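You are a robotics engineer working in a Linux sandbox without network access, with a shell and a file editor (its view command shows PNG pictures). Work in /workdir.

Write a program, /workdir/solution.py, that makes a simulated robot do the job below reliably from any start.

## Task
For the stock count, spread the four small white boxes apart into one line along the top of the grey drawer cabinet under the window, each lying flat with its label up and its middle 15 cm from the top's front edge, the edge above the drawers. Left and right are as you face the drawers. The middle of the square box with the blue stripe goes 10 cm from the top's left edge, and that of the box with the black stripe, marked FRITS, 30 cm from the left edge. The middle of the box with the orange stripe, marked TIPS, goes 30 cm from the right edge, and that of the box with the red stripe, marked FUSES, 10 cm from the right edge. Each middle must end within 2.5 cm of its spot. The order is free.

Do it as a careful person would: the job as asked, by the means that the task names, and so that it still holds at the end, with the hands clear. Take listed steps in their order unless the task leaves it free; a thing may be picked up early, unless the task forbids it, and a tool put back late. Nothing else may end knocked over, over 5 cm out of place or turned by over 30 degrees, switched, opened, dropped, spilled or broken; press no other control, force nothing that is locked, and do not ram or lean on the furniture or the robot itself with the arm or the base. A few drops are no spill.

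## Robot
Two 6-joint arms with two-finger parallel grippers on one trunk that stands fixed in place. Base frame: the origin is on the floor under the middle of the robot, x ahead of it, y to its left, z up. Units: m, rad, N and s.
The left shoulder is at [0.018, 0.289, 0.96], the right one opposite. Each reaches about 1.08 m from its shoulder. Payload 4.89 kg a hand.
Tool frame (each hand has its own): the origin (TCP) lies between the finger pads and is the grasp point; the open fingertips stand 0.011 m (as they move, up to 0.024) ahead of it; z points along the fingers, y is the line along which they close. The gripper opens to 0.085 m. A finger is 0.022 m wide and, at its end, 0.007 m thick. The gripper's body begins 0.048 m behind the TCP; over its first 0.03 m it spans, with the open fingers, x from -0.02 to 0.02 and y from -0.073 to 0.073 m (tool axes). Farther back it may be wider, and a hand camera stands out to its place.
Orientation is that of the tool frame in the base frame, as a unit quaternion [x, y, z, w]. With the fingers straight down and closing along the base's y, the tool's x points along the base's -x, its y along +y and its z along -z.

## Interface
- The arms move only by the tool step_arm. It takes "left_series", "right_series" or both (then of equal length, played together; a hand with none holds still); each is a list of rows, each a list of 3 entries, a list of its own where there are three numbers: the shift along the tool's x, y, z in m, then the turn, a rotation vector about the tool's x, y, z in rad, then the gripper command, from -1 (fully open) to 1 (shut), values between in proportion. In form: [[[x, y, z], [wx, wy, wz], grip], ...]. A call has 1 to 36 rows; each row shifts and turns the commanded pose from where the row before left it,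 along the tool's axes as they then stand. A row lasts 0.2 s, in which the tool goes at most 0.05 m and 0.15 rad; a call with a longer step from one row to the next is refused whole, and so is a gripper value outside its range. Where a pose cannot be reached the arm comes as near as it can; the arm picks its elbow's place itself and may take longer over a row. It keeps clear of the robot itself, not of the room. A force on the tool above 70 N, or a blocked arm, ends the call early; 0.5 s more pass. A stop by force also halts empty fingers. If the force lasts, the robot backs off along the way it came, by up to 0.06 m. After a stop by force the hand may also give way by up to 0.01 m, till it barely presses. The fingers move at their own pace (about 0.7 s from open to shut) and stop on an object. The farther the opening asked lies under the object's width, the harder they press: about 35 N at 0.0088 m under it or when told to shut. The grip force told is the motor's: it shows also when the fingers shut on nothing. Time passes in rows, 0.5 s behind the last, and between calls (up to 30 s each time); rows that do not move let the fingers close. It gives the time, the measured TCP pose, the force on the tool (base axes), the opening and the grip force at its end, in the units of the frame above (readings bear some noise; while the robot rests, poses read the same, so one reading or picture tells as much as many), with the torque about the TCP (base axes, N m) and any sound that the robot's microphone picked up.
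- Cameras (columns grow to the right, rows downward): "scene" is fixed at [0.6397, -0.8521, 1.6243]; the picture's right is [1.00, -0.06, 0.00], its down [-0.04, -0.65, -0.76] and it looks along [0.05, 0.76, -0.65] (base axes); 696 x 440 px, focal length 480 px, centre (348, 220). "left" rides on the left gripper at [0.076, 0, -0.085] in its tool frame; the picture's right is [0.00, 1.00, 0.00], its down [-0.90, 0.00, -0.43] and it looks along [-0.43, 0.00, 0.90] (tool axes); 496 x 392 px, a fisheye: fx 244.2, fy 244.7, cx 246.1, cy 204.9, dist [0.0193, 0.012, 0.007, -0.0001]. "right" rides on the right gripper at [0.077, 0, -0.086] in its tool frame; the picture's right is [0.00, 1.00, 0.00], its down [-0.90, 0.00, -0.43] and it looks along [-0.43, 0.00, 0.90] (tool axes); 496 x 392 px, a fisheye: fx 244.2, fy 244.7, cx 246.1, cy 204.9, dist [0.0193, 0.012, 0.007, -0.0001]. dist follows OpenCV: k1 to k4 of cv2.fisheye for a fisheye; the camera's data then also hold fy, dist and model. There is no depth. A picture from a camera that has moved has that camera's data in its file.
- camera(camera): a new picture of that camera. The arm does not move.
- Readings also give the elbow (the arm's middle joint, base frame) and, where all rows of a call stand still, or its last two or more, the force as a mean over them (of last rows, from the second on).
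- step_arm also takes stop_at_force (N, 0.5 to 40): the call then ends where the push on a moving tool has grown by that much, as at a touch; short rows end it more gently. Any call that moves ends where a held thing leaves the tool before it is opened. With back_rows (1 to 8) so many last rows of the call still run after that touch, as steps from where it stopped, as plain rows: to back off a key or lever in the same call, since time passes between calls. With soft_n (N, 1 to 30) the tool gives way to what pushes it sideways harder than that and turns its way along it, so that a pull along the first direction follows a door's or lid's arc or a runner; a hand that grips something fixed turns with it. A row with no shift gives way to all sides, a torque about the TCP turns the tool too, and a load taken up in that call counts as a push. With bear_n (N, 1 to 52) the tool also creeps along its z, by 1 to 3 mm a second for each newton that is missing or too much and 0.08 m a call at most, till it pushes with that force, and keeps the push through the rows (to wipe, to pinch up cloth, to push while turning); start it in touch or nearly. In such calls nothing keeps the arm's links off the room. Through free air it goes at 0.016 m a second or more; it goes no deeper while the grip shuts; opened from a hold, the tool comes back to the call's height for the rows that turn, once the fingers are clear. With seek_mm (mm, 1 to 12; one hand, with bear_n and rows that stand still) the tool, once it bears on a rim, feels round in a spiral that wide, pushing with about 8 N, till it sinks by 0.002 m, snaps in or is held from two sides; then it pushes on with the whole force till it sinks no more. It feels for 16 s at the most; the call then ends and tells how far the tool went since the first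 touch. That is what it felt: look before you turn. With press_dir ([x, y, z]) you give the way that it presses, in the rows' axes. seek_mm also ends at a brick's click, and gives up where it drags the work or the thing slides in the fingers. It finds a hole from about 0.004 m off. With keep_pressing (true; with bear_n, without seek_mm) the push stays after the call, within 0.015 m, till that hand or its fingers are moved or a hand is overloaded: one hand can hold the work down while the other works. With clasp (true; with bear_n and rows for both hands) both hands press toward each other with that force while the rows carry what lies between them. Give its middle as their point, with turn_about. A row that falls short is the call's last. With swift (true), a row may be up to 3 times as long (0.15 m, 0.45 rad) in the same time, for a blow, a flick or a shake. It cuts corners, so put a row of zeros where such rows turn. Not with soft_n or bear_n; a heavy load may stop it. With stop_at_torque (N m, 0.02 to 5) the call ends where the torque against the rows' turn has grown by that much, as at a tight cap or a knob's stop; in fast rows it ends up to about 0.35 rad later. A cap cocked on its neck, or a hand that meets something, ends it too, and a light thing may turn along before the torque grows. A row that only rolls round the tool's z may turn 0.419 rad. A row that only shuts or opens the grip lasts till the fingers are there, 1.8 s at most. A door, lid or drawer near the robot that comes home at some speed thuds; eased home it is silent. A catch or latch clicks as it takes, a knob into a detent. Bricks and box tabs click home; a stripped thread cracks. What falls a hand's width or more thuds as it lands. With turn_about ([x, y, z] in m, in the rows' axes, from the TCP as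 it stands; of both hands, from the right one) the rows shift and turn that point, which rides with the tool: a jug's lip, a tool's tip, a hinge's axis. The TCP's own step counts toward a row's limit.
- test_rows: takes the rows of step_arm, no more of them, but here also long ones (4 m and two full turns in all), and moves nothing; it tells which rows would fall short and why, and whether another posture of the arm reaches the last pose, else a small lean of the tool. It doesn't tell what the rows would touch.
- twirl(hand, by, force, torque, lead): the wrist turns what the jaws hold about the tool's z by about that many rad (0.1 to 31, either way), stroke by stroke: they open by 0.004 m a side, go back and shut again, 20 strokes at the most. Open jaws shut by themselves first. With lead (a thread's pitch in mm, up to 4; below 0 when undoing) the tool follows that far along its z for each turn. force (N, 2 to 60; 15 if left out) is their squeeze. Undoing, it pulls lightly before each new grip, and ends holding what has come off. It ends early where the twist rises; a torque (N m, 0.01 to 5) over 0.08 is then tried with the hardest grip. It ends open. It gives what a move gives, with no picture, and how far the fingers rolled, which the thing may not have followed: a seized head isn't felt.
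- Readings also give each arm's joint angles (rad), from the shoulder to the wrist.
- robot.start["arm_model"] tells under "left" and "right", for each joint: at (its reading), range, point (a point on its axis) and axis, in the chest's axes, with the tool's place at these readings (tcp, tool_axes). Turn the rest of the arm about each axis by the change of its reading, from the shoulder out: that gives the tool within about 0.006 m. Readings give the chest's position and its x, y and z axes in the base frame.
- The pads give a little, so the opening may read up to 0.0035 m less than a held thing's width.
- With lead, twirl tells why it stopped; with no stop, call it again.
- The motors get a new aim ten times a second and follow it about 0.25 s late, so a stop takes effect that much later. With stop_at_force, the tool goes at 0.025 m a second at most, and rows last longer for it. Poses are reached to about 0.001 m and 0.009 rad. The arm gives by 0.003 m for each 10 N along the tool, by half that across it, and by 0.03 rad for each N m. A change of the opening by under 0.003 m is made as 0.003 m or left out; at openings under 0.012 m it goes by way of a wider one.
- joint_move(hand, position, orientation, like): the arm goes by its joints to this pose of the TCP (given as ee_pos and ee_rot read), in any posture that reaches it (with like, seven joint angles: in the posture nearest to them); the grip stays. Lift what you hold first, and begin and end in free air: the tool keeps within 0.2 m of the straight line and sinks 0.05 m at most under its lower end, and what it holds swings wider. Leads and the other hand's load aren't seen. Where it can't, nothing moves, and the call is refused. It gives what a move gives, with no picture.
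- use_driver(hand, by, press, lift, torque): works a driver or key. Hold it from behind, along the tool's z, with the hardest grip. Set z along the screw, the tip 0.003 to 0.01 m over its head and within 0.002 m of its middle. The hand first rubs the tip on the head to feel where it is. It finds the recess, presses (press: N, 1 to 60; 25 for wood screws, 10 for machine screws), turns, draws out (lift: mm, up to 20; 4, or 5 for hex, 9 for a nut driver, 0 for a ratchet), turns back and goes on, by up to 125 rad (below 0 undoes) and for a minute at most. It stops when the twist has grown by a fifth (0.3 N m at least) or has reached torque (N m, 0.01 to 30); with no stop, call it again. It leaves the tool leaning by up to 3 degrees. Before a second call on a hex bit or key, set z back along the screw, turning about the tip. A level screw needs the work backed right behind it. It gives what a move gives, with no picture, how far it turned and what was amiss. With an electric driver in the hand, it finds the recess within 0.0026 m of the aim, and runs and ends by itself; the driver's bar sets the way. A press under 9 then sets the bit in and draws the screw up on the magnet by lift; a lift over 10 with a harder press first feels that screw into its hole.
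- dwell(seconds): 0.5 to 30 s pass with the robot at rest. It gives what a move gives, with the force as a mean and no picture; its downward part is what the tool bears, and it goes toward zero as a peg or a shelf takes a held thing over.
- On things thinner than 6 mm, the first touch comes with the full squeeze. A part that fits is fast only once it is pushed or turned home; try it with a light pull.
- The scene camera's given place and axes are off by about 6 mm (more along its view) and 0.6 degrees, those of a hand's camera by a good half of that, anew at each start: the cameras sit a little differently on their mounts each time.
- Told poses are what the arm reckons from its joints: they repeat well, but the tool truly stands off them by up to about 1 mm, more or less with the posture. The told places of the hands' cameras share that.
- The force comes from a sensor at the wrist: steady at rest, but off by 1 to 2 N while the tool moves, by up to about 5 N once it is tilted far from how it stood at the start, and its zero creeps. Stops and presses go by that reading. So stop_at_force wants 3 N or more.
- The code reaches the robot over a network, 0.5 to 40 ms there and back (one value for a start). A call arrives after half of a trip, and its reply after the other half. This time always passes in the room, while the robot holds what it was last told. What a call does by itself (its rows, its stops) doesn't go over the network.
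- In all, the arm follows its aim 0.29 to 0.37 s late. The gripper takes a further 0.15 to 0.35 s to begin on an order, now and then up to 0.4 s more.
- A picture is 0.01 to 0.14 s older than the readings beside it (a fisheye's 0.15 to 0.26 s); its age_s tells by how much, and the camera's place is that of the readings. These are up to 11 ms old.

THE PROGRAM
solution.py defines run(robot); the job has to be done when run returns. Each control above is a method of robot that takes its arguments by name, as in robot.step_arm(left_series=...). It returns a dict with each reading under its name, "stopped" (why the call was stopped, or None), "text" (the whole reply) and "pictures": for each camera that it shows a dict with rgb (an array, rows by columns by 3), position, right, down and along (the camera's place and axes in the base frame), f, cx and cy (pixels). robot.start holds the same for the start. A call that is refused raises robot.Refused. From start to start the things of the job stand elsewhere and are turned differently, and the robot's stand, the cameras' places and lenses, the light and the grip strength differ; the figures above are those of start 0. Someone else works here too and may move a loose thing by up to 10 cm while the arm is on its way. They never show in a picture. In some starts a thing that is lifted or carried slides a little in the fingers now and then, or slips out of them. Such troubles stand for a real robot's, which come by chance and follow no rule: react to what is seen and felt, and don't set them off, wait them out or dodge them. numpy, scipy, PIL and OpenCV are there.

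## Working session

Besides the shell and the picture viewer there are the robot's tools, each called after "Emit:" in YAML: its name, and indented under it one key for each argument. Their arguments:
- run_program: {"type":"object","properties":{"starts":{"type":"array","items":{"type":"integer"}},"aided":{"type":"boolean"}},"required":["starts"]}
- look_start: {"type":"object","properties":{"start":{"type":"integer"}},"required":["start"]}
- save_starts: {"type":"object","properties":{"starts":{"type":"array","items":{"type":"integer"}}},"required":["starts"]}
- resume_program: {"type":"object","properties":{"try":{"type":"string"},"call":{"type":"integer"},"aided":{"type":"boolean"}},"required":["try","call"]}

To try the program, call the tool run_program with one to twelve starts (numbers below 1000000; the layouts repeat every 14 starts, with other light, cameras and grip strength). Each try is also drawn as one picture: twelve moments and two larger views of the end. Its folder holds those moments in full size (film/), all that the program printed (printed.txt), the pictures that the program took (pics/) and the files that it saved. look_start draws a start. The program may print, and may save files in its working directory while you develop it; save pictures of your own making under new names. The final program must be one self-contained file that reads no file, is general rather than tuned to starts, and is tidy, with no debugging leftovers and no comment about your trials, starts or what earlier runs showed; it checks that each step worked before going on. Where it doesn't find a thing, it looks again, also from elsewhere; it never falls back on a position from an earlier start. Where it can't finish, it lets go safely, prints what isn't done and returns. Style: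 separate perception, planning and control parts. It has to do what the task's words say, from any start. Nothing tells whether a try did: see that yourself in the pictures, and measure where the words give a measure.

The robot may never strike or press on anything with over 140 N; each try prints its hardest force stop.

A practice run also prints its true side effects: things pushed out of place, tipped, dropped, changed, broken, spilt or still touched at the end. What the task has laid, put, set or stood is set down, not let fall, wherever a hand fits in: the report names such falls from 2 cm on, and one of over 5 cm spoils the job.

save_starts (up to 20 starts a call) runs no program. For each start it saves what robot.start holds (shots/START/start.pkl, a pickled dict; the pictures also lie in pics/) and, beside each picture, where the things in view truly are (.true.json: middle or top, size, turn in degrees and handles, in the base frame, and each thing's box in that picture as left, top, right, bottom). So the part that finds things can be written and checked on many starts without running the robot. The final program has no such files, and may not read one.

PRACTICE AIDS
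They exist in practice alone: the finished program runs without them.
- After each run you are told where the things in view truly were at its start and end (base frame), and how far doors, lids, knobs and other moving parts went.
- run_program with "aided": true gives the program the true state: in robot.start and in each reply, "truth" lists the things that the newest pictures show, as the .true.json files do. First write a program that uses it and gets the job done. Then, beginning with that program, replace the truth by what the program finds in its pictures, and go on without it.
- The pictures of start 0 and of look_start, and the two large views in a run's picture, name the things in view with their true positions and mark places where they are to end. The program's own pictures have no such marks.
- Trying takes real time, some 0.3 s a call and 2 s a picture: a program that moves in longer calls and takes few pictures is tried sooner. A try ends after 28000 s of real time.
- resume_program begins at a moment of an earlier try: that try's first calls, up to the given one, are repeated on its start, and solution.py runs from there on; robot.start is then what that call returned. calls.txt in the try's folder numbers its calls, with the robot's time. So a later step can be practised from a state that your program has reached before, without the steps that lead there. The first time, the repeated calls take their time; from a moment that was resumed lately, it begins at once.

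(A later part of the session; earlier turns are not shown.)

Emit:
run_program:
  starts: [412301,412302,412303,412304,412305,412306,412307,412308,412309,412310,412311,412312]

```text
start 412301: the program ran to its end; ended at 147 s after 77 calls; force stops 0; side effects: none; picture: runs/018_start412301/film.png
truly, at the start (base frame, m): membrane box middle [0.843, -0.062, 0.945], turned 152.0 degrees; archive cabinet top top [0.816, 0.0, 0.93], turned -90.0 degrees; fuses box middle [0.87, 0.051, 0.942], turned 120.0 degrees; frits box middle [0.738, -0.04, 0.942], turned -180.0 degrees; tips box middle [0.738, 0.04, 0.942], turned -180.0 degrees; archive jan drawer middle [0.722, 0.197, 0.829], slid to 0.0 (shut 0.0, open 0.3)
truly, at the end (base frame, m): membrane box middle [0.758, 0.302, 0.945], turned 180.0 degrees; archive cabinet top top [0.816, 0.0, 0.93], turned -90.0 degrees; fuses box middle [0.759, -0.298, 0.942], turned 91.0 degrees; frits box middle [0.757, 0.103, 0.942], turned -180.0 degrees; tips box middle [0.758, -0.098, 0.942], turned -180.0 degrees
truly, parts that move: archive jan drawer slides from 0 (shut) to 300 (open) mm: 0 at the start, 0 to 0 on the way, 0 at the end; archive jul drawer slides from 0 (shut) to 300 (open) mm: 0 at the start, 0 to 0 on the way, 0 at the end; archive feb drawer slides from 0 (shut) to 300 (open) mm: 0 at the start, 0 to 0 on the way, 0 at the end; archive aug drawer slides from 0 (shut) to 300 (open) mm: 0 at the start, 0 to 0 on the way, 0 at the end; archive mar drawer slides from 0 (shut) to 300 (open) mm: 0 at the start, 0 to 0 on the way, 0 at the end; archive sep drawer slides from 0 (shut) to 300 (open) mm: 0 at the start, 0 to 0 on the way, 0 at the end
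Done: MEMBRANES lies 0.2 cm from its spot.
Done: FRITS lies 0.1 cm from its spot.
Done: TIPS lies 0.0 cm from its spot.
Done: FUSES lies 0.0 cm from its spot.

start 412302: the program ran to its end; ended at 143 s after 77 calls; force stops 0; side effects: none; picture: runs/018_start412302/film.png
truly, at the start (base frame, m): membrane box middle [0.915, -0.116, 0.945], turned 153.0 degrees; archive cabinet top top [0.866, -0.05, 0.93], turned -90.0 degrees; fuses box middle [0.918, 0.004, 0.942], turned -94.0 degrees; frits box middle [0.795, -0.098, 0.942], turned 108.0 degrees; tips box middle [0.826, -0.01, 0.942], turned 180.0 degrees; archive jan drawer middle [0.773, 0.147, 0.829], slid to 0.0 (shut 0.0, open 0.3)
truly, at the end (base frame, m): membrane box middle [0.809, 0.248, 0.945], turned -180.0 degrees; archive cabinet top top [0.866, -0.05, 0.93], turned -90.0 degrees; fuses box middle [0.807, -0.35, 0.942], turned -90.0 degrees; frits box middle [0.808, 0.05, 0.942], turned -180.0 degrees; tips box middle [0.809, -0.151, 0.942], turned -180.0 degrees
truly, parts that move: archive jan drawer slides from 0 (shut) to 300 (open) mm: 0 at the start, 0 to 0 on the way, 0 at the end; archive jul drawer slides from 0 (shut) to 300 (open) mm: 0 at the start, 0 to 0 on the way, 0 at the end; archive aug drawer slides from 0 (shut) to 300 (open) mm: 0 at the start, 0 to 0 on the way, 0 at the end; archive feb drawer slides from 0 (shut) to 300 (open) mm: 0 at the start, 0 to 0 on the way, 0 at the end; archive sep drawer slides from 0 (shut) to 300 (open) mm: 0 at the start, 0 to 0 on the way, 0 at the end; archive mar drawer slides from 0 (shut) to 300 (open) mm: 0 at the start, 0 to 0 on the way, 0 at the end
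Done: MEMBRANES lies 0.1 cm from its spot.
Done: FRITS lies 0.0 cm from its spot.
Done: TIPS lies 0.2 cm from its spot.
Done: FUSES lies 0.1 cm from its spot.

start 412303: the program ran to its end; ended at 204 s after 112 calls; force stops 0; side effects: none; picture: runs/018_start412303/film.png
truly, at the start (base frame, m): membrane box middle [0.912, -0.112, 0.945], turned -9.0 degrees; archive cabinet top top [0.866, -0.05, 0.93], turned -90.0 degrees; fuses box middle [0.929, -0.003, 0.942], turned 74.0 degrees; frits box middle [0.794, -0.09, 0.942], turned 180.0 degrees; tips box middle [0.794, -0.01, 0.942], turned 180.0 degrees; archive jan drawer middle [0.773, 0.147, 0.829], slid to 0.0 (shut 0.0, open 0.3)
truly, at the end (base frame, m): membrane box middle [0.812, 0.249, 0.945], turned -1.0 degrees; archive cabinet top top [0.866, -0.05, 0.93], turned -90.0 degrees; fuses box middle [0.811, -0.349, 0.942], turned 90.0 degrees; frits box middle [0.81, 0.049, 0.942], turned 180.0 degrees; tips box middle [0.81, -0.15, 0.942], turned 180.0 degrees
truly, parts that move: archive jan drawer slides from 0 (shut) to 300 (open) mm: 0 at the start, 0 to 0 on the way, 0 at the end; archive jul drawer slides from 0 (shut) to 300 (open) mm: 0 at the start, 0 to 0 on the way, 0 at the end; archive aug drawer slides from 0 (shut) to 300 (open) mm: 0 at the start, 0 to 0 on the way, 0 at the end; archive feb drawer slides from 0 (shut) to 300 (open) mm: 0 at the start, 0 to 0 on the way, 0 at the end; archive sep drawer slides from 0 (shut) to 300 (open) mm: 0 at the start, 0 to 0 on the way, 0 at the end; archive mar drawer slides from 0 (shut) to 300 (open) mm: 0 at the start, 0 to 0 on the way, 0 at the end
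FUSES: it slipped out of the fingers; looking again.
FRITS: it slipped out of the fingers; looking again.
Done: MEMBRANES lies 0.1 cm from its spot.
Done: FRITS lies 0.2 cm from its spot.
Done: TIPS lies 0.2 cm from its spot.
Done: FUSES lies 0.1 cm from its spot.

start 412304: the program ran to its end; ended at 144 s after 77 calls; force stops 0; side effects: none; picture: runs/018_start412304/film.png
truly, at the start (base frame, m): membrane box middle [0.921, -0.081, 0.945], turned 180.0 degrees; archive cabinet top top [0.866, -0.05, 0.93], turned -90.0 degrees; fuses box middle [0.921, 0.019, 0.942], turned 180.0 degrees; frits box middle [0.797, -0.085, 0.942], turned -164.0 degrees; tips box middle [0.806, 0.009, 0.942], turned 180.0 degrees; archive jul drawer middle [0.772, -0.247, 0.829], slid to 0.0 (shut 0.0, open 0.3)
truly, at the end (base frame, m): membrane box middle [0.808, 0.251, 0.945], turned 180.0 degrees; archive cabinet top top [0.866, -0.05, 0.93], turned -90.0 degrees; fuses box middle [0.809, -0.349, 0.942], turned 180.0 degrees; frits box middle [0.808, 0.051, 0.942], turned 179.0 degrees; tips box middle [0.808, -0.148, 0.942], turned -180.0 degrees
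truly, parts that move: archive jul drawer slides from 0 (shut) to 300 (open) mm: 0 at the start, 0 to 0 on the way, 0 at the end; archive jan drawer slides from 0 (shut) to 300 (open) mm: 0 at the start, 0 to 0 on the way, 0 at the end; archive aug drawer slides from 0 (shut) to 300 (open) mm: 0 at the start, 0 to 0 on the way, 0 at the end; archive feb drawer slides from 0 (shut) to 300 (open) mm: 0 at the start, 0 to 0 on the way, 0 at the end; archive sep drawer slides from 0 (shut) to 300 (open) mm: 0 at the start, 0 to 0 on the way, 0 at the end; archive mar drawer slides from 0 (shut) to 300 (open) mm: 0 at the start, 0 to 0 on the way, 0 at the end
Done: MEMBRANES lies 0.0 cm from its spot.
Done: FRITS lies 0.1 cm from its spot.
Done: TIPS lies 0.1 cm from its spot.
Done: FUSES lies 0.1 cm from its spot.

start 412305: the program ran to its end; ended at 172 s after 92 calls; force stops 0; side effects: none; picture: runs/018_start412305/film.png
truly, at the start (base frame, m): membrane box middle [0.929, -0.086, 0.945], turned -23.0 degrees; archive cabinet top top [0.866, -0.05, 0.93], turned -90.0 degrees; fuses box middle [0.906, 0.0, 0.942], turned 180.0 degrees; frits box middle [0.791, -0.09, 0.942], turned 180.0 degrees; tips box middle [0.81, -0.01, 0.942], turned 166.0 degrees; archive jan drawer middle [0.773, 0.147, 0.829], slid to 0.0 (shut 0.0, open 0.3)
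truly, at the end (base frame, m): membrane box middle [0.81, 0.25, 0.945], turned 0.0 degrees; archive cabinet top top [0.866, -0.05, 0.93], turned -90.0 degrees; fuses box middle [0.81, -0.351, 0.942], turned 180.0 degrees; frits box middle [0.808, 0.05, 0.942], turned 180.0 degrees; tips box middle [0.808, -0.151, 0.942], turned -180.0 degrees
truly, parts that move: archive jan drawer slides from 0 (shut) to 300 (open) mm: 0 at the start, 0 to 0 on the way, 0 at the end; archive jul drawer slides from 0 (shut) to 300 (open) mm: 0 at the start, 0 to 0 on the way, 0 at the end; archive feb drawer slides from 0 (shut) to 300 (open) mm: 0 at the start, 0 to 0 on the way, 0 at the end; archive aug drawer slides from 0 (shut) to 300 (open) mm: 0 at the start, 0 to 0 on the way, 0 at the end; archive mar drawer slides from 0 (shut) to 300 (open) mm: 0 at the start, 0 to 0 on the way, 0 at the end; archive sep drawer slides from 0 (shut) to 300 (open) mm: 0 at the start, 0 to 0 on the way, 0 at the end
TIPS: it slipped out of the fingers; looking again.
Done: MEMBRANES lies 0.4 cm from its spot.
Done: FRITS lies 0.1 cm from its spot.
Done: TIPS lies 0.3 cm from its spot.
Done: FUSES lies 0.2 cm from its spot.

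start 412306: the program ran to its end; ended at 136 s after 74 calls; force stops 0; side effects: none; picture: runs/018_start412306/film.png
truly, at the start (base frame, m): membrane box middle [0.859, -0.145, 0.945], turned 173.0 degrees; archive cabinet top top [0.816, -0.1, 0.93], turned -90.0 degrees; fuses box middle [0.876, -0.051, 0.942], turned -16.0 degrees; frits box middle [0.756, -0.156, 0.942], turned 180.0 degrees; tips box middle [0.762, -0.059, 0.942], turned 37.0 degrees
truly, at the end (base frame, m): membrane box middle [0.763, 0.2, 0.945], turned -180.0 degrees; archive cabinet top top [0.816, -0.1, 0.93], turned -90.0 degrees; fuses box middle [0.759, -0.399, 0.942], turned 0.0 degrees; frits box middle [0.76, 0.0, 0.942], turned -180.0 degrees; tips box middle [0.761, -0.2, 0.942], turned 0.0 degrees
truly, parts that move: archive jul drawer slides from 0 (shut) to 300 (open) mm: 0 at the start, 0 to 0 on the way, 0 at the end; archive jan drawer slides from 0 (shut) to 300 (open) mm: 0 at the start, 0 to 0 on the way, 0 at the end; archive aug drawer slides from 0 (shut) to 300 (open) mm: 0 at the start, 0 to 0 on the way, 0 at the end; archive feb drawer slides from 0 (shut) to 300 (open) mm: 0 at the start, 0 to 0 on the way, 0 at the end; archive sep drawer slides from 0 (shut) to 300 (open) mm: 0 at the start, 0 to 0 on the way, 0 at the end; archive mar drawer slides from 0 (shut) to 300 (open) mm: 0 at the start, 0 to 0 on the way, 0 at the end
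Done: MEMBRANES lies 0.2 cm from its spot.
Done: FRITS lies 0.1 cm from its spot.
Done: TIPS lies 0.1 cm from its spot.
Done: FUSES lies 0.2 cm from its spot.

start 412307: the program ran to its end; ended at 142 s after 76 calls; force stops 0; side effects: none; picture: runs/018_start412307/film.png
truly, at the start (base frame, m): membrane box middle [0.885, -0.045, 0.945], turned -157.0 degrees; archive cabinet top top [0.816, 0.0, 0.93], turned -90.0 degrees; fuses box middle [0.871, 0.063, 0.942], turned 180.0 degrees; frits box middle [0.756, -0.046, 0.942], turned 117.0 degrees; tips box middle [0.771, 0.052, 0.942], turned -139.0 degrees; archive jul drawer middle [0.722, -0.197, 0.829], slid to 0.0 (shut 0.0, open 0.3); archive jan drawer middle [0.723, 0.197, 0.829], slid to 0.0 (shut 0.0, open 0.3)
truly, at the end (base frame, m): membrane box middle [0.758, 0.299, 0.945], turned -90.0 degrees; archive cabinet top top [0.816, 0.0, 0.93], turned -90.0 degrees; fuses box middle [0.761, -0.301, 0.942], turned 180.0 degrees; frits box middle [0.761, 0.099, 0.942], turned 180.0 degrees; tips box middle [0.758, -0.101, 0.942], turned -180.0 degrees
truly, parts that move: archive jul drawer slides from 0 (shut) to 300 (open) mm: 0 at the start, 0 to 0 on the way, 0 at the end; archive jan drawer slides from 0 (shut) to 300 (open) mm: 0 at the start, 0 to 0 on the way, 0 at the end; archive feb drawer slides from 0 (shut) to 300 (open) mm: 0 at the start, 0 to 0 on the way, 0 at the end; archive aug drawer slides from 0 (shut) to 300 (open) mm: 0 at the start, 0 to 0 on the way, 0 at the end; archive mar drawer slides from 0 (shut) to 300 (open) mm: 0 at the start, 0 to 0 on the way, 0 at the end; archive sep drawer slides from 0 (shut) to 300 (open) mm: 0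 at the start, 0 to 0 on the way, 0 at the end
Done: MEMBRANES lies 0.1 cm from its spot.
Done: FRITS lies 0.2 cm from its spot.
Done: TIPS lies 0.2 cm from its spot.
Done: FUSES lies 0.5 cm from its spot.

start 412308: the program ran to its end; ended at 246 s after 142 calls; force stops 0; side effects: none; picture: runs/018_start412308/film.png
truly, at the start (base frame, m): membrane box middle [0.862, -0.064, 0.945], turned 7.0 degrees; archive cabinet top top [0.816, 0.0, 0.93], turned -90.0 degrees; fuses box middle [0.891, 0.037, 0.942], turned 119.0 degrees; frits box middle [0.756, -0.04, 0.942], turned -180.0 degrees; tips box middle [0.756, 0.04, 0.942], turned -180.0 degrees; archive jan drawer middle [0.722, 0.197, 0.829], slid to 0.0 (shut 0.0, open 0.3)
truly, at the end (base frame, m): membrane box middle [0.758, 0.299, 0.945], turned 0.0 degrees; archive cabinet top top [0.816, 0.0, 0.93], turned -90.0 degrees; fuses box middle [0.76, -0.302, 0.942], turned 90.0 degrees; frits box middle [0.759, 0.099, 0.942], turned -180.0 degrees; tips box middle [0.758, -0.101, 0.942], turned -180.0 degrees
truly, parts that move: archive jan drawer slides from 0 (shut) to 300 (open) mm: 0 at the start, 0 to 0 on the way, 0 at the end; archive jul drawer slides from 0 (shut) to 300 (open) mm: 0 at the start, 0 to 0 on the way, 0 at the end; archive aug drawer slides from 0 (shut) to 300 (open) mm: 0 at the start, 0 to 0 on the way, 0 at the end; archive feb drawer slides from 0 (shut) to 300 (open) mm: 0 at the start, 0 to 0 on the way, 0 at the end; archive sep drawer slides from 0 (shut) to 300 (open) mm: 0 at the start, 0 to 0 on the way, 0 at the end; archive mar drawer slides from 0 (shut) to 300 (open) mm: 0 at the start, 0 to 0 on the way, 0 at the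 end
MEMBRANES: it slipped out of the fingers; looking again.
FUSES: it does not show where it was; looking again.
FRITS: it slipped out of the fingers; looking again.
FRITS: it slipped out of the fingers; looking again.
Done: MEMBRANES lies 0.1 cm from its spot.
Done: FRITS lies 0.1 cm from its spot.
Done: TIPS lies 0.1 cm from its spot.
Done: FUSES lies 0.1 cm from its spot.

start 412309: the program ran to its end; ended at 173 s after 92 calls; force stops 0; side effects: none; picture: runs/018_start412309/film.png
truly, at the start (base frame, m): membrane box middle [0.871, -0.05, 0.945], turned 180.0 degrees; archive cabinet top top [0.816, 0.0, 0.93], turned -90.0 degrees; fuses box middle [0.871, 0.05, 0.942], turned 180.0 degrees; frits box middle [0.765, -0.048, 0.942], turned -82.0 degrees; tips box middle [0.756, 0.04, 0.942], turned 180.0 degrees; archive jan drawer middle [0.723, 0.197, 0.829], slid to 0.0 (shut 0.0, open 0.3)
truly, at the end (base frame, m): membrane box middle [0.759, 0.3, 0.945], turned -180.0 degrees; archive cabinet top top [0.816, 0.0, 0.93], turned -90.0 degrees; fuses box middle [0.758, -0.301, 0.942], turned 180.0 degrees; frits box middle [0.758, 0.098, 0.942], turned 0.0 degrees; tips box middle [0.759, -0.102, 0.942], turned 180.0 degrees
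truly, parts that move: archive jan drawer slides from 0 (shut) to 300 (open) mm: 0 at the start, 0 to 0 on the way, 0 at the end; archive jul drawer slides from 0 (shut) to 300 (open) mm: 0 at the start, 0 to 0 on the way, 0 at the end; archive aug drawer slides from 0 (shut) to 300 (open) mm: 0 at the start, 0 to 0 on the way, 0 at the end; archive feb drawer slides from 0 (shut) to 300 (open) mm: 0 at the start, 0 to 0 on the way, 0 at the end; archive sep drawer slides from 0 (shut) to 300 (open) mm: 0 at the start, 0 to 0 on the way, 0 at the end; archive mar drawer slides from 0 (shut) to 300 (open) mm: 0 at the start, 0 to 0 on the way, 0 at the end
FUSES: it slipped out of the fingers; looking again.
Done: MEMBRANES lies 0.0 cm from its spot.
Done: FRITS lies 0.1 cm from its spot.
Done: TIPS lies 0.1 cm from its spot.
Done: FUSES lies 0.1 cm from its spot.

start 412310: the program ran to its end; ended at 242 s after 138 calls; force stops 0; side effects: none; picture: runs/018_start412310/film.png
truly, at the start (base frame, m): membrane box middle [0.877, -0.113, 0.945], turned -129.0 degrees; archive cabinet top top [0.816, -0.05, 0.93], turned -90.0 degrees; fuses box middle [0.844, 0.01, 0.942], turned 150.0 degrees; frits box middle [0.738, -0.09, 0.942], turned 180.0 degrees; tips box middle [0.738, -0.01, 0.942], turned 180.0 degrees; archive jan drawer middle [0.723, 0.147, 0.829], slid to 0.0 (shut 0.0, open 0.3); archive jul drawer middle [0.722, -0.247, 0.829], slid to 0.0 (shut 0.0, open 0.3)
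truly, at the end (base frame, m): membrane box middle [0.758, 0.253, 0.945], turned -90.0 degrees; archive cabinet top top [0.816, -0.05, 0.93], turned -90.0 degrees; fuses box middle [0.758, -0.346, 0.942], turned -180.0 degrees; frits box middle [0.759, 0.054, 0.942], turned -180.0 degrees; tips box middle [0.759, -0.147, 0.942], turned 180.0 degrees
truly, parts that move: archive jan drawer slides from 0 (shut) to 300 (open) mm: 0 at the start, 0 to 0 on the way, 0 at the end; archive jul drawer slides from 0 (shut) to 300 (open) mm: 0 at the start, 0 to 0 on the way, 0 at the end; archive aug drawer slides from 0 (shut) to 300 (open) mm: 0 at the start, 0 to 0 on the way, 0 at the end; archive feb drawer slides from 0 (shut) to 300 (open) mm: 0 at the start, 0 to 0 on the way, 0 at the end; archive sep drawer slides from 0 (shut) to 300 (open) mm: 0 at the start, 0 to 0 on the way, 0 at the end; archive mar drawer slides from 0 (shut) to 300 (open) mm: 0 at the start, 0 to 0 on the way, 0 at the end
FUSES: it slipped out of the fingers; looking again.
FRITS: it slipped out of the fingers; looking again.
FRITS: it slipped out of the fingers; looking again.
FRITS: it slipped out of the fingers; looking again.
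Done: MEMBRANES lies 0.1 cm from its spot.
Done: FRITS lies 0.1 cm from its spot.
Done: TIPS lies 0.1 cm from its spot.
Done: FUSES lies 0.1 cm from its spot.

start 412311: the program ran to its end; ended at 143 s after 76 calls; force stops 0; side effects: none; picture: runs/018_start412311/film.png
truly, at the start (base frame, m): membrane box middle [0.878, -0.043, 0.945], turned -14.0 degrees; archive cabinet top top [0.816, 0.0, 0.93], turned -90.0 degrees; fuses box middle [0.871, 0.068, 0.942], turned 180.0 degrees; frits box middle [0.756, -0.022, 0.942], turned 180.0 degrees; tips box middle [0.756, 0.058, 0.942], turned 180.0 degrees; archive jan drawer middle [0.723, 0.197, 0.829], slid to 0.0 (shut 0.0, open 0.3); archive jul drawer middle [0.722, -0.197, 0.829], slid to 0.0 (shut 0.0, open 0.3)
truly, at the end (base frame, m): membrane box middle [0.76, 0.3, 0.945], turned 0.0 degrees; archive cabinet top top [0.816, 0.0, 0.93], turned -90.0 degrees; fuses box middle [0.759, -0.3, 0.942], turned 180.0 degrees; frits box middle [0.761, 0.101, 0.942], turned -180.0 degrees; tips box middle [0.759, -0.099, 0.942], turned 180.0 degrees
truly, parts that move: archive jan drawer slides from 0 (shut) to 300 (open) mm: 0 at the start, 0 to 0 on the way, 0 at the end; archive jul drawer slides from 0 (shut) to 300 (open) mm: 0 at the start, 0 to 0 on the way, 0 at the end; archive feb drawer slides from 0 (shut) to 300 (open) mm: 0 at the start, 0 to 0 on the way, 0 at the end; archive aug drawer slides from 0 (shut) to 300 (open) mm: 0 at the start, 0 to 0 on the way, 0 at the end; archive mar drawer slides from 0 (shut) to 300 (open) mm: 0 at the start, 0 to 0 on the way, 0 at the end; archive sep drawer slides from 0 (shut) to 300 (open) mm: 0 at the start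, 0 to 0 on the way, 0 at the end
Done: MEMBRANES lies 0.0 cm from its spot.
Done: FRITS lies 0.2 cm from its spot.
Done: TIPS lies 0.0 cm from its spot.
Done: FUSES lies 0.7 cm from its spot.

start 412312: the program ran to its end; ended at 142 s after 76 calls; force stops 0; side effects: none; picture: runs/018_start412312/film.png
truly, at the start (base frame, m): membrane box middle [0.87, -0.056, 0.945], turned -89.0 degrees; archive cabinet top top [0.816, 0.0, 0.93], turned -90.0 degrees; fuses box middle [0.872, 0.043, 0.942], turned -25.0 degrees; frits box middle [0.739, -0.04, 0.942], turned 180.0 degrees; tips box middle [0.739, 0.04, 0.942], turned 180.0 degrees; archive jan drawer middle [0.723, 0.197, 0.829], slid to 0.0 (shut 0.0, open 0.3); archive jul drawer middle [0.722, -0.197, 0.829], slid to 0.0 (shut 0.0, open 0.3)
truly, at the end (base frame, m): membrane box middle [0.758, 0.304, 0.945], turned -90.0 degrees; archive cabinet top top [0.816, 0.0, 0.93], turned -90.0 degrees; fuses box middle [0.76, -0.296, 0.942], turned -90.0 degrees; frits box middle [0.759, 0.104, 0.942], turned 180.0 degrees; tips box middle [0.759, -0.096, 0.942], turned 180.0 degrees
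truly, parts that move: archive jan drawer slides from 0 (shut) to 300 (open) mm: 0 at the start, 0 to 0 on the way, 0 at the end; archive jul drawer slides from 0 (shut) to 300 (open) mm: 0 at the start, 0 to 0 on the way, 0 at the end; archive aug drawer slides from 0 (shut) to 300 (open) mm: 0 at the start, 0 to 0 on the way, 0 at the end; archive feb drawer slides from 0 (shut) to 300 (open) mm: 0 at the start, 0 to 0 on the way, 0 at the end; archive sep drawer slides from 0 (shut) to 300 (open) mm: 0 at the start, 0 to 0 on the way, 0 at the end; archive mar drawer slides from 0 (shut) to 300 (open) mm: 0 at the start, 0 to 0 on the way, 0 at the end
Done: MEMBRANES lies 0.2 cm from its spot.
Done: FRITS lies 0.1 cm from its spot.
Done: TIPS lies 0.0 cm from its spot.
Done: FUSES lies 0.2 cm from its spot.
```

```bash
cd /workdir; ls -d runs/018*; ls runs/018_start412310 runs/018_start412310/film; wc -l solution.py; ls -l --time-style=full-iso solution.py runs/018_start412301/printed.txt; grep -nE "open\(|truth|imwrite|pickle|np\.load" solution.py
```

```text
runs/018_start412301
runs/018_start412302
runs/018_start412303
runs/018_start412304
runs/018_start412305
runs/018_start412306
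runs/018_start412307
runs/018_start412308
runs/018_start412309
runs/018_start412310
runs/018_start412311
runs/018_start412312
runs/018_start412310:
calls.txt
film
film.png
pics
printed.txt
solution.py

runs/018_start412310/film:
00_0s.png
01_16s.png
02_35s.png
03_53s.png
04_76s.png
05_95s.png
06_115s.png
07_144s.png
08_169s.png
09_195s.png
10_223s.png
11_242s.png
1220 solution.py
-rw-r--r-- 1 agent agent   159 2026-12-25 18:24:09.302367861 +0000 runs/018_start412301/printed.txt
-rw-r--r-- 1 agent agent 56778 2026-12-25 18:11:54.666336875 +0000 solution.py
```

```bash
cd /workdir; for d in runs/018_*; do cmp solution.py $d/solution.py && echo same $d; done; python3 - <<'E'
import glob
from PIL import Image, ImageDraw
ds=sorted(glob.glob('runs/018_*'))
ims=[]
for d in ds:
    p=sorted(glob.glob(d+'/pics/*_scene.png'))[-1]
    im=Image.open(p).convert('RGB'); ImageDraw.Draw(im).text((5,5),d[-6:]+' '+p.split('/')[-1],fill=(255,0,0))
    ims.append(im)
w,h=ims[0].size
M=Image.new('RGB',(w*3,h*4))
for i,im in enumerate(ims): M.paste(im,((i%3)*w,(i//3)*h))
M.save('/tmp/end018.png')
E
tail -n 3 runs/018_*/printed.txt
```

```text
same runs/018_start412301
same runs/018_start412302
same runs/018_start412303
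same runs/018_start412304
same runs/018_start412305
same runs/018_start412306
same runs/018_start412307
same runs/018_start412308
same runs/018_start412309
same runs/018_start412310
same runs/018_start412311
same runs/018_start412312
==> runs/018_start412301/printed.txt <==
Done: FRITS lies 0.1 cm from its spot.
Done: TIPS lies 0.0 cm from its spot.
Done: FUSES lies 0.0 cm from its spot.

==> runs/018_start412302/printed.txt <==
Done: FRITS lies 0.0 cm from its spot.
Done: TIPS lies 0.2 cm from its spot.
Done: FUSES lies 0.1 cm from its spot.

==> runs/018_start412303/printed.txt <==
Done: FRITS lies 0.2 cm from its spot.
Done: TIPS lies 0.2 cm from its spot.
Done: FUSES lies 0.1 cm from its spot.

==> runs/018_start412304/printed.txt <==
Done: FRITS lies 0.1 cm from its spot.
Done: TIPS lies 0.1 cm from its spot.
Done: FUSES lies 0.1 cm from its spot.

==> runs/018_start412305/printed.txt <==
Done: FRITS lies 0.1 cm from its spot.
Done: TIPS lies 0.3 cm from its spot.
Done: FUSES lies 0.2 cm from its spot.

==> runs/018_start412306/printed.txt <==
Done: FRITS lies 0.1 cm from its spot.
Done: TIPS lies 0.1 cm from its spot.
Done: FUSES lies 0.2 cm from its spot.

==> runs/018_start412307/printed.txt <==
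Done: FRITS lies 0.2 cm from its spot.
Done: TIPS lies 0.2 cm from its spot.
Done: FUSES lies 0.5 cm from its spot.

==> runs/018_start412308/printed.txt <==
Done: FRITS lies 0.1 cm from its spot.
Done: TIPS lies 0.1 cm from its spot.
Done: FUSES lies 0.1 cm from its spot.

==> runs/018_start412309/printed.txt <==
Done: FRITS lies 0.1 cm from its spot.
Done: TIPS lies 0.1 cm from its spot.
Done: FUSES lies 0.1 cm from its spot.

==> runs/018_start412310/printed.txt <==
Done: FRITS lies 0.1 cm from its spot.
Done: TIPS lies 0.1 cm from its spot.
Done: FUSES lies 0.1 cm from its spot.

==> runs/018_start412311/printed.txt <==
Done: FRITS lies 0.2 cm from its spot.
Done: TIPS lies 0.0 cm from its spot.
Done: FUSES lies 0.7 cm from its spot.

==> runs/018_start412312/printed.txt <==
Done: FRITS lies 0.1 cm from its spot.
Done: TIPS lies 0.0 cm from its spot.
Done: FUSES lies 0.2 cm from its spot.
```

View /tmp/end018.png

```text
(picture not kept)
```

View /workdir/runs/018_start412310/film.png

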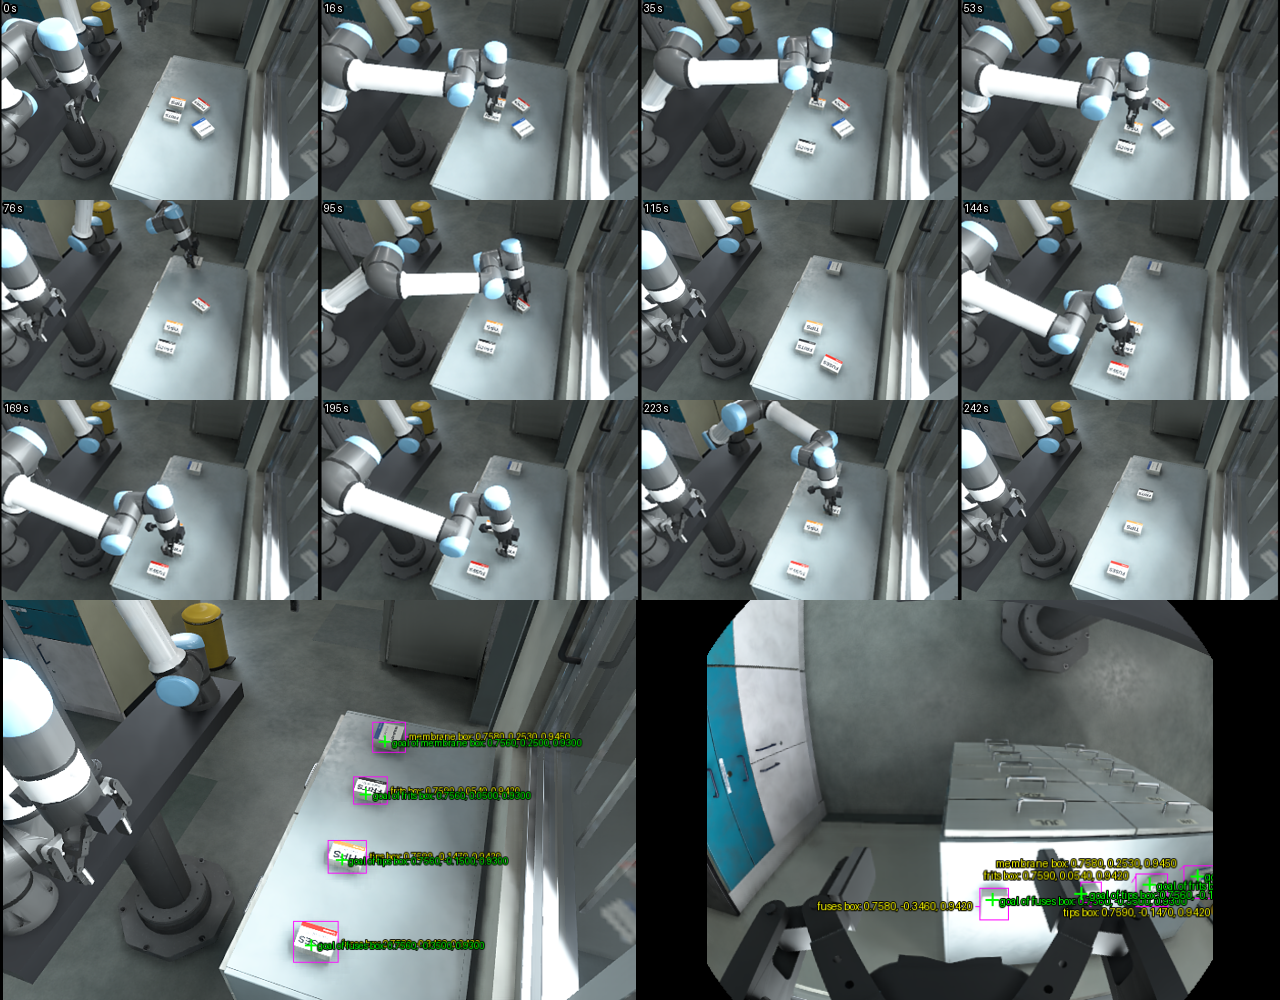

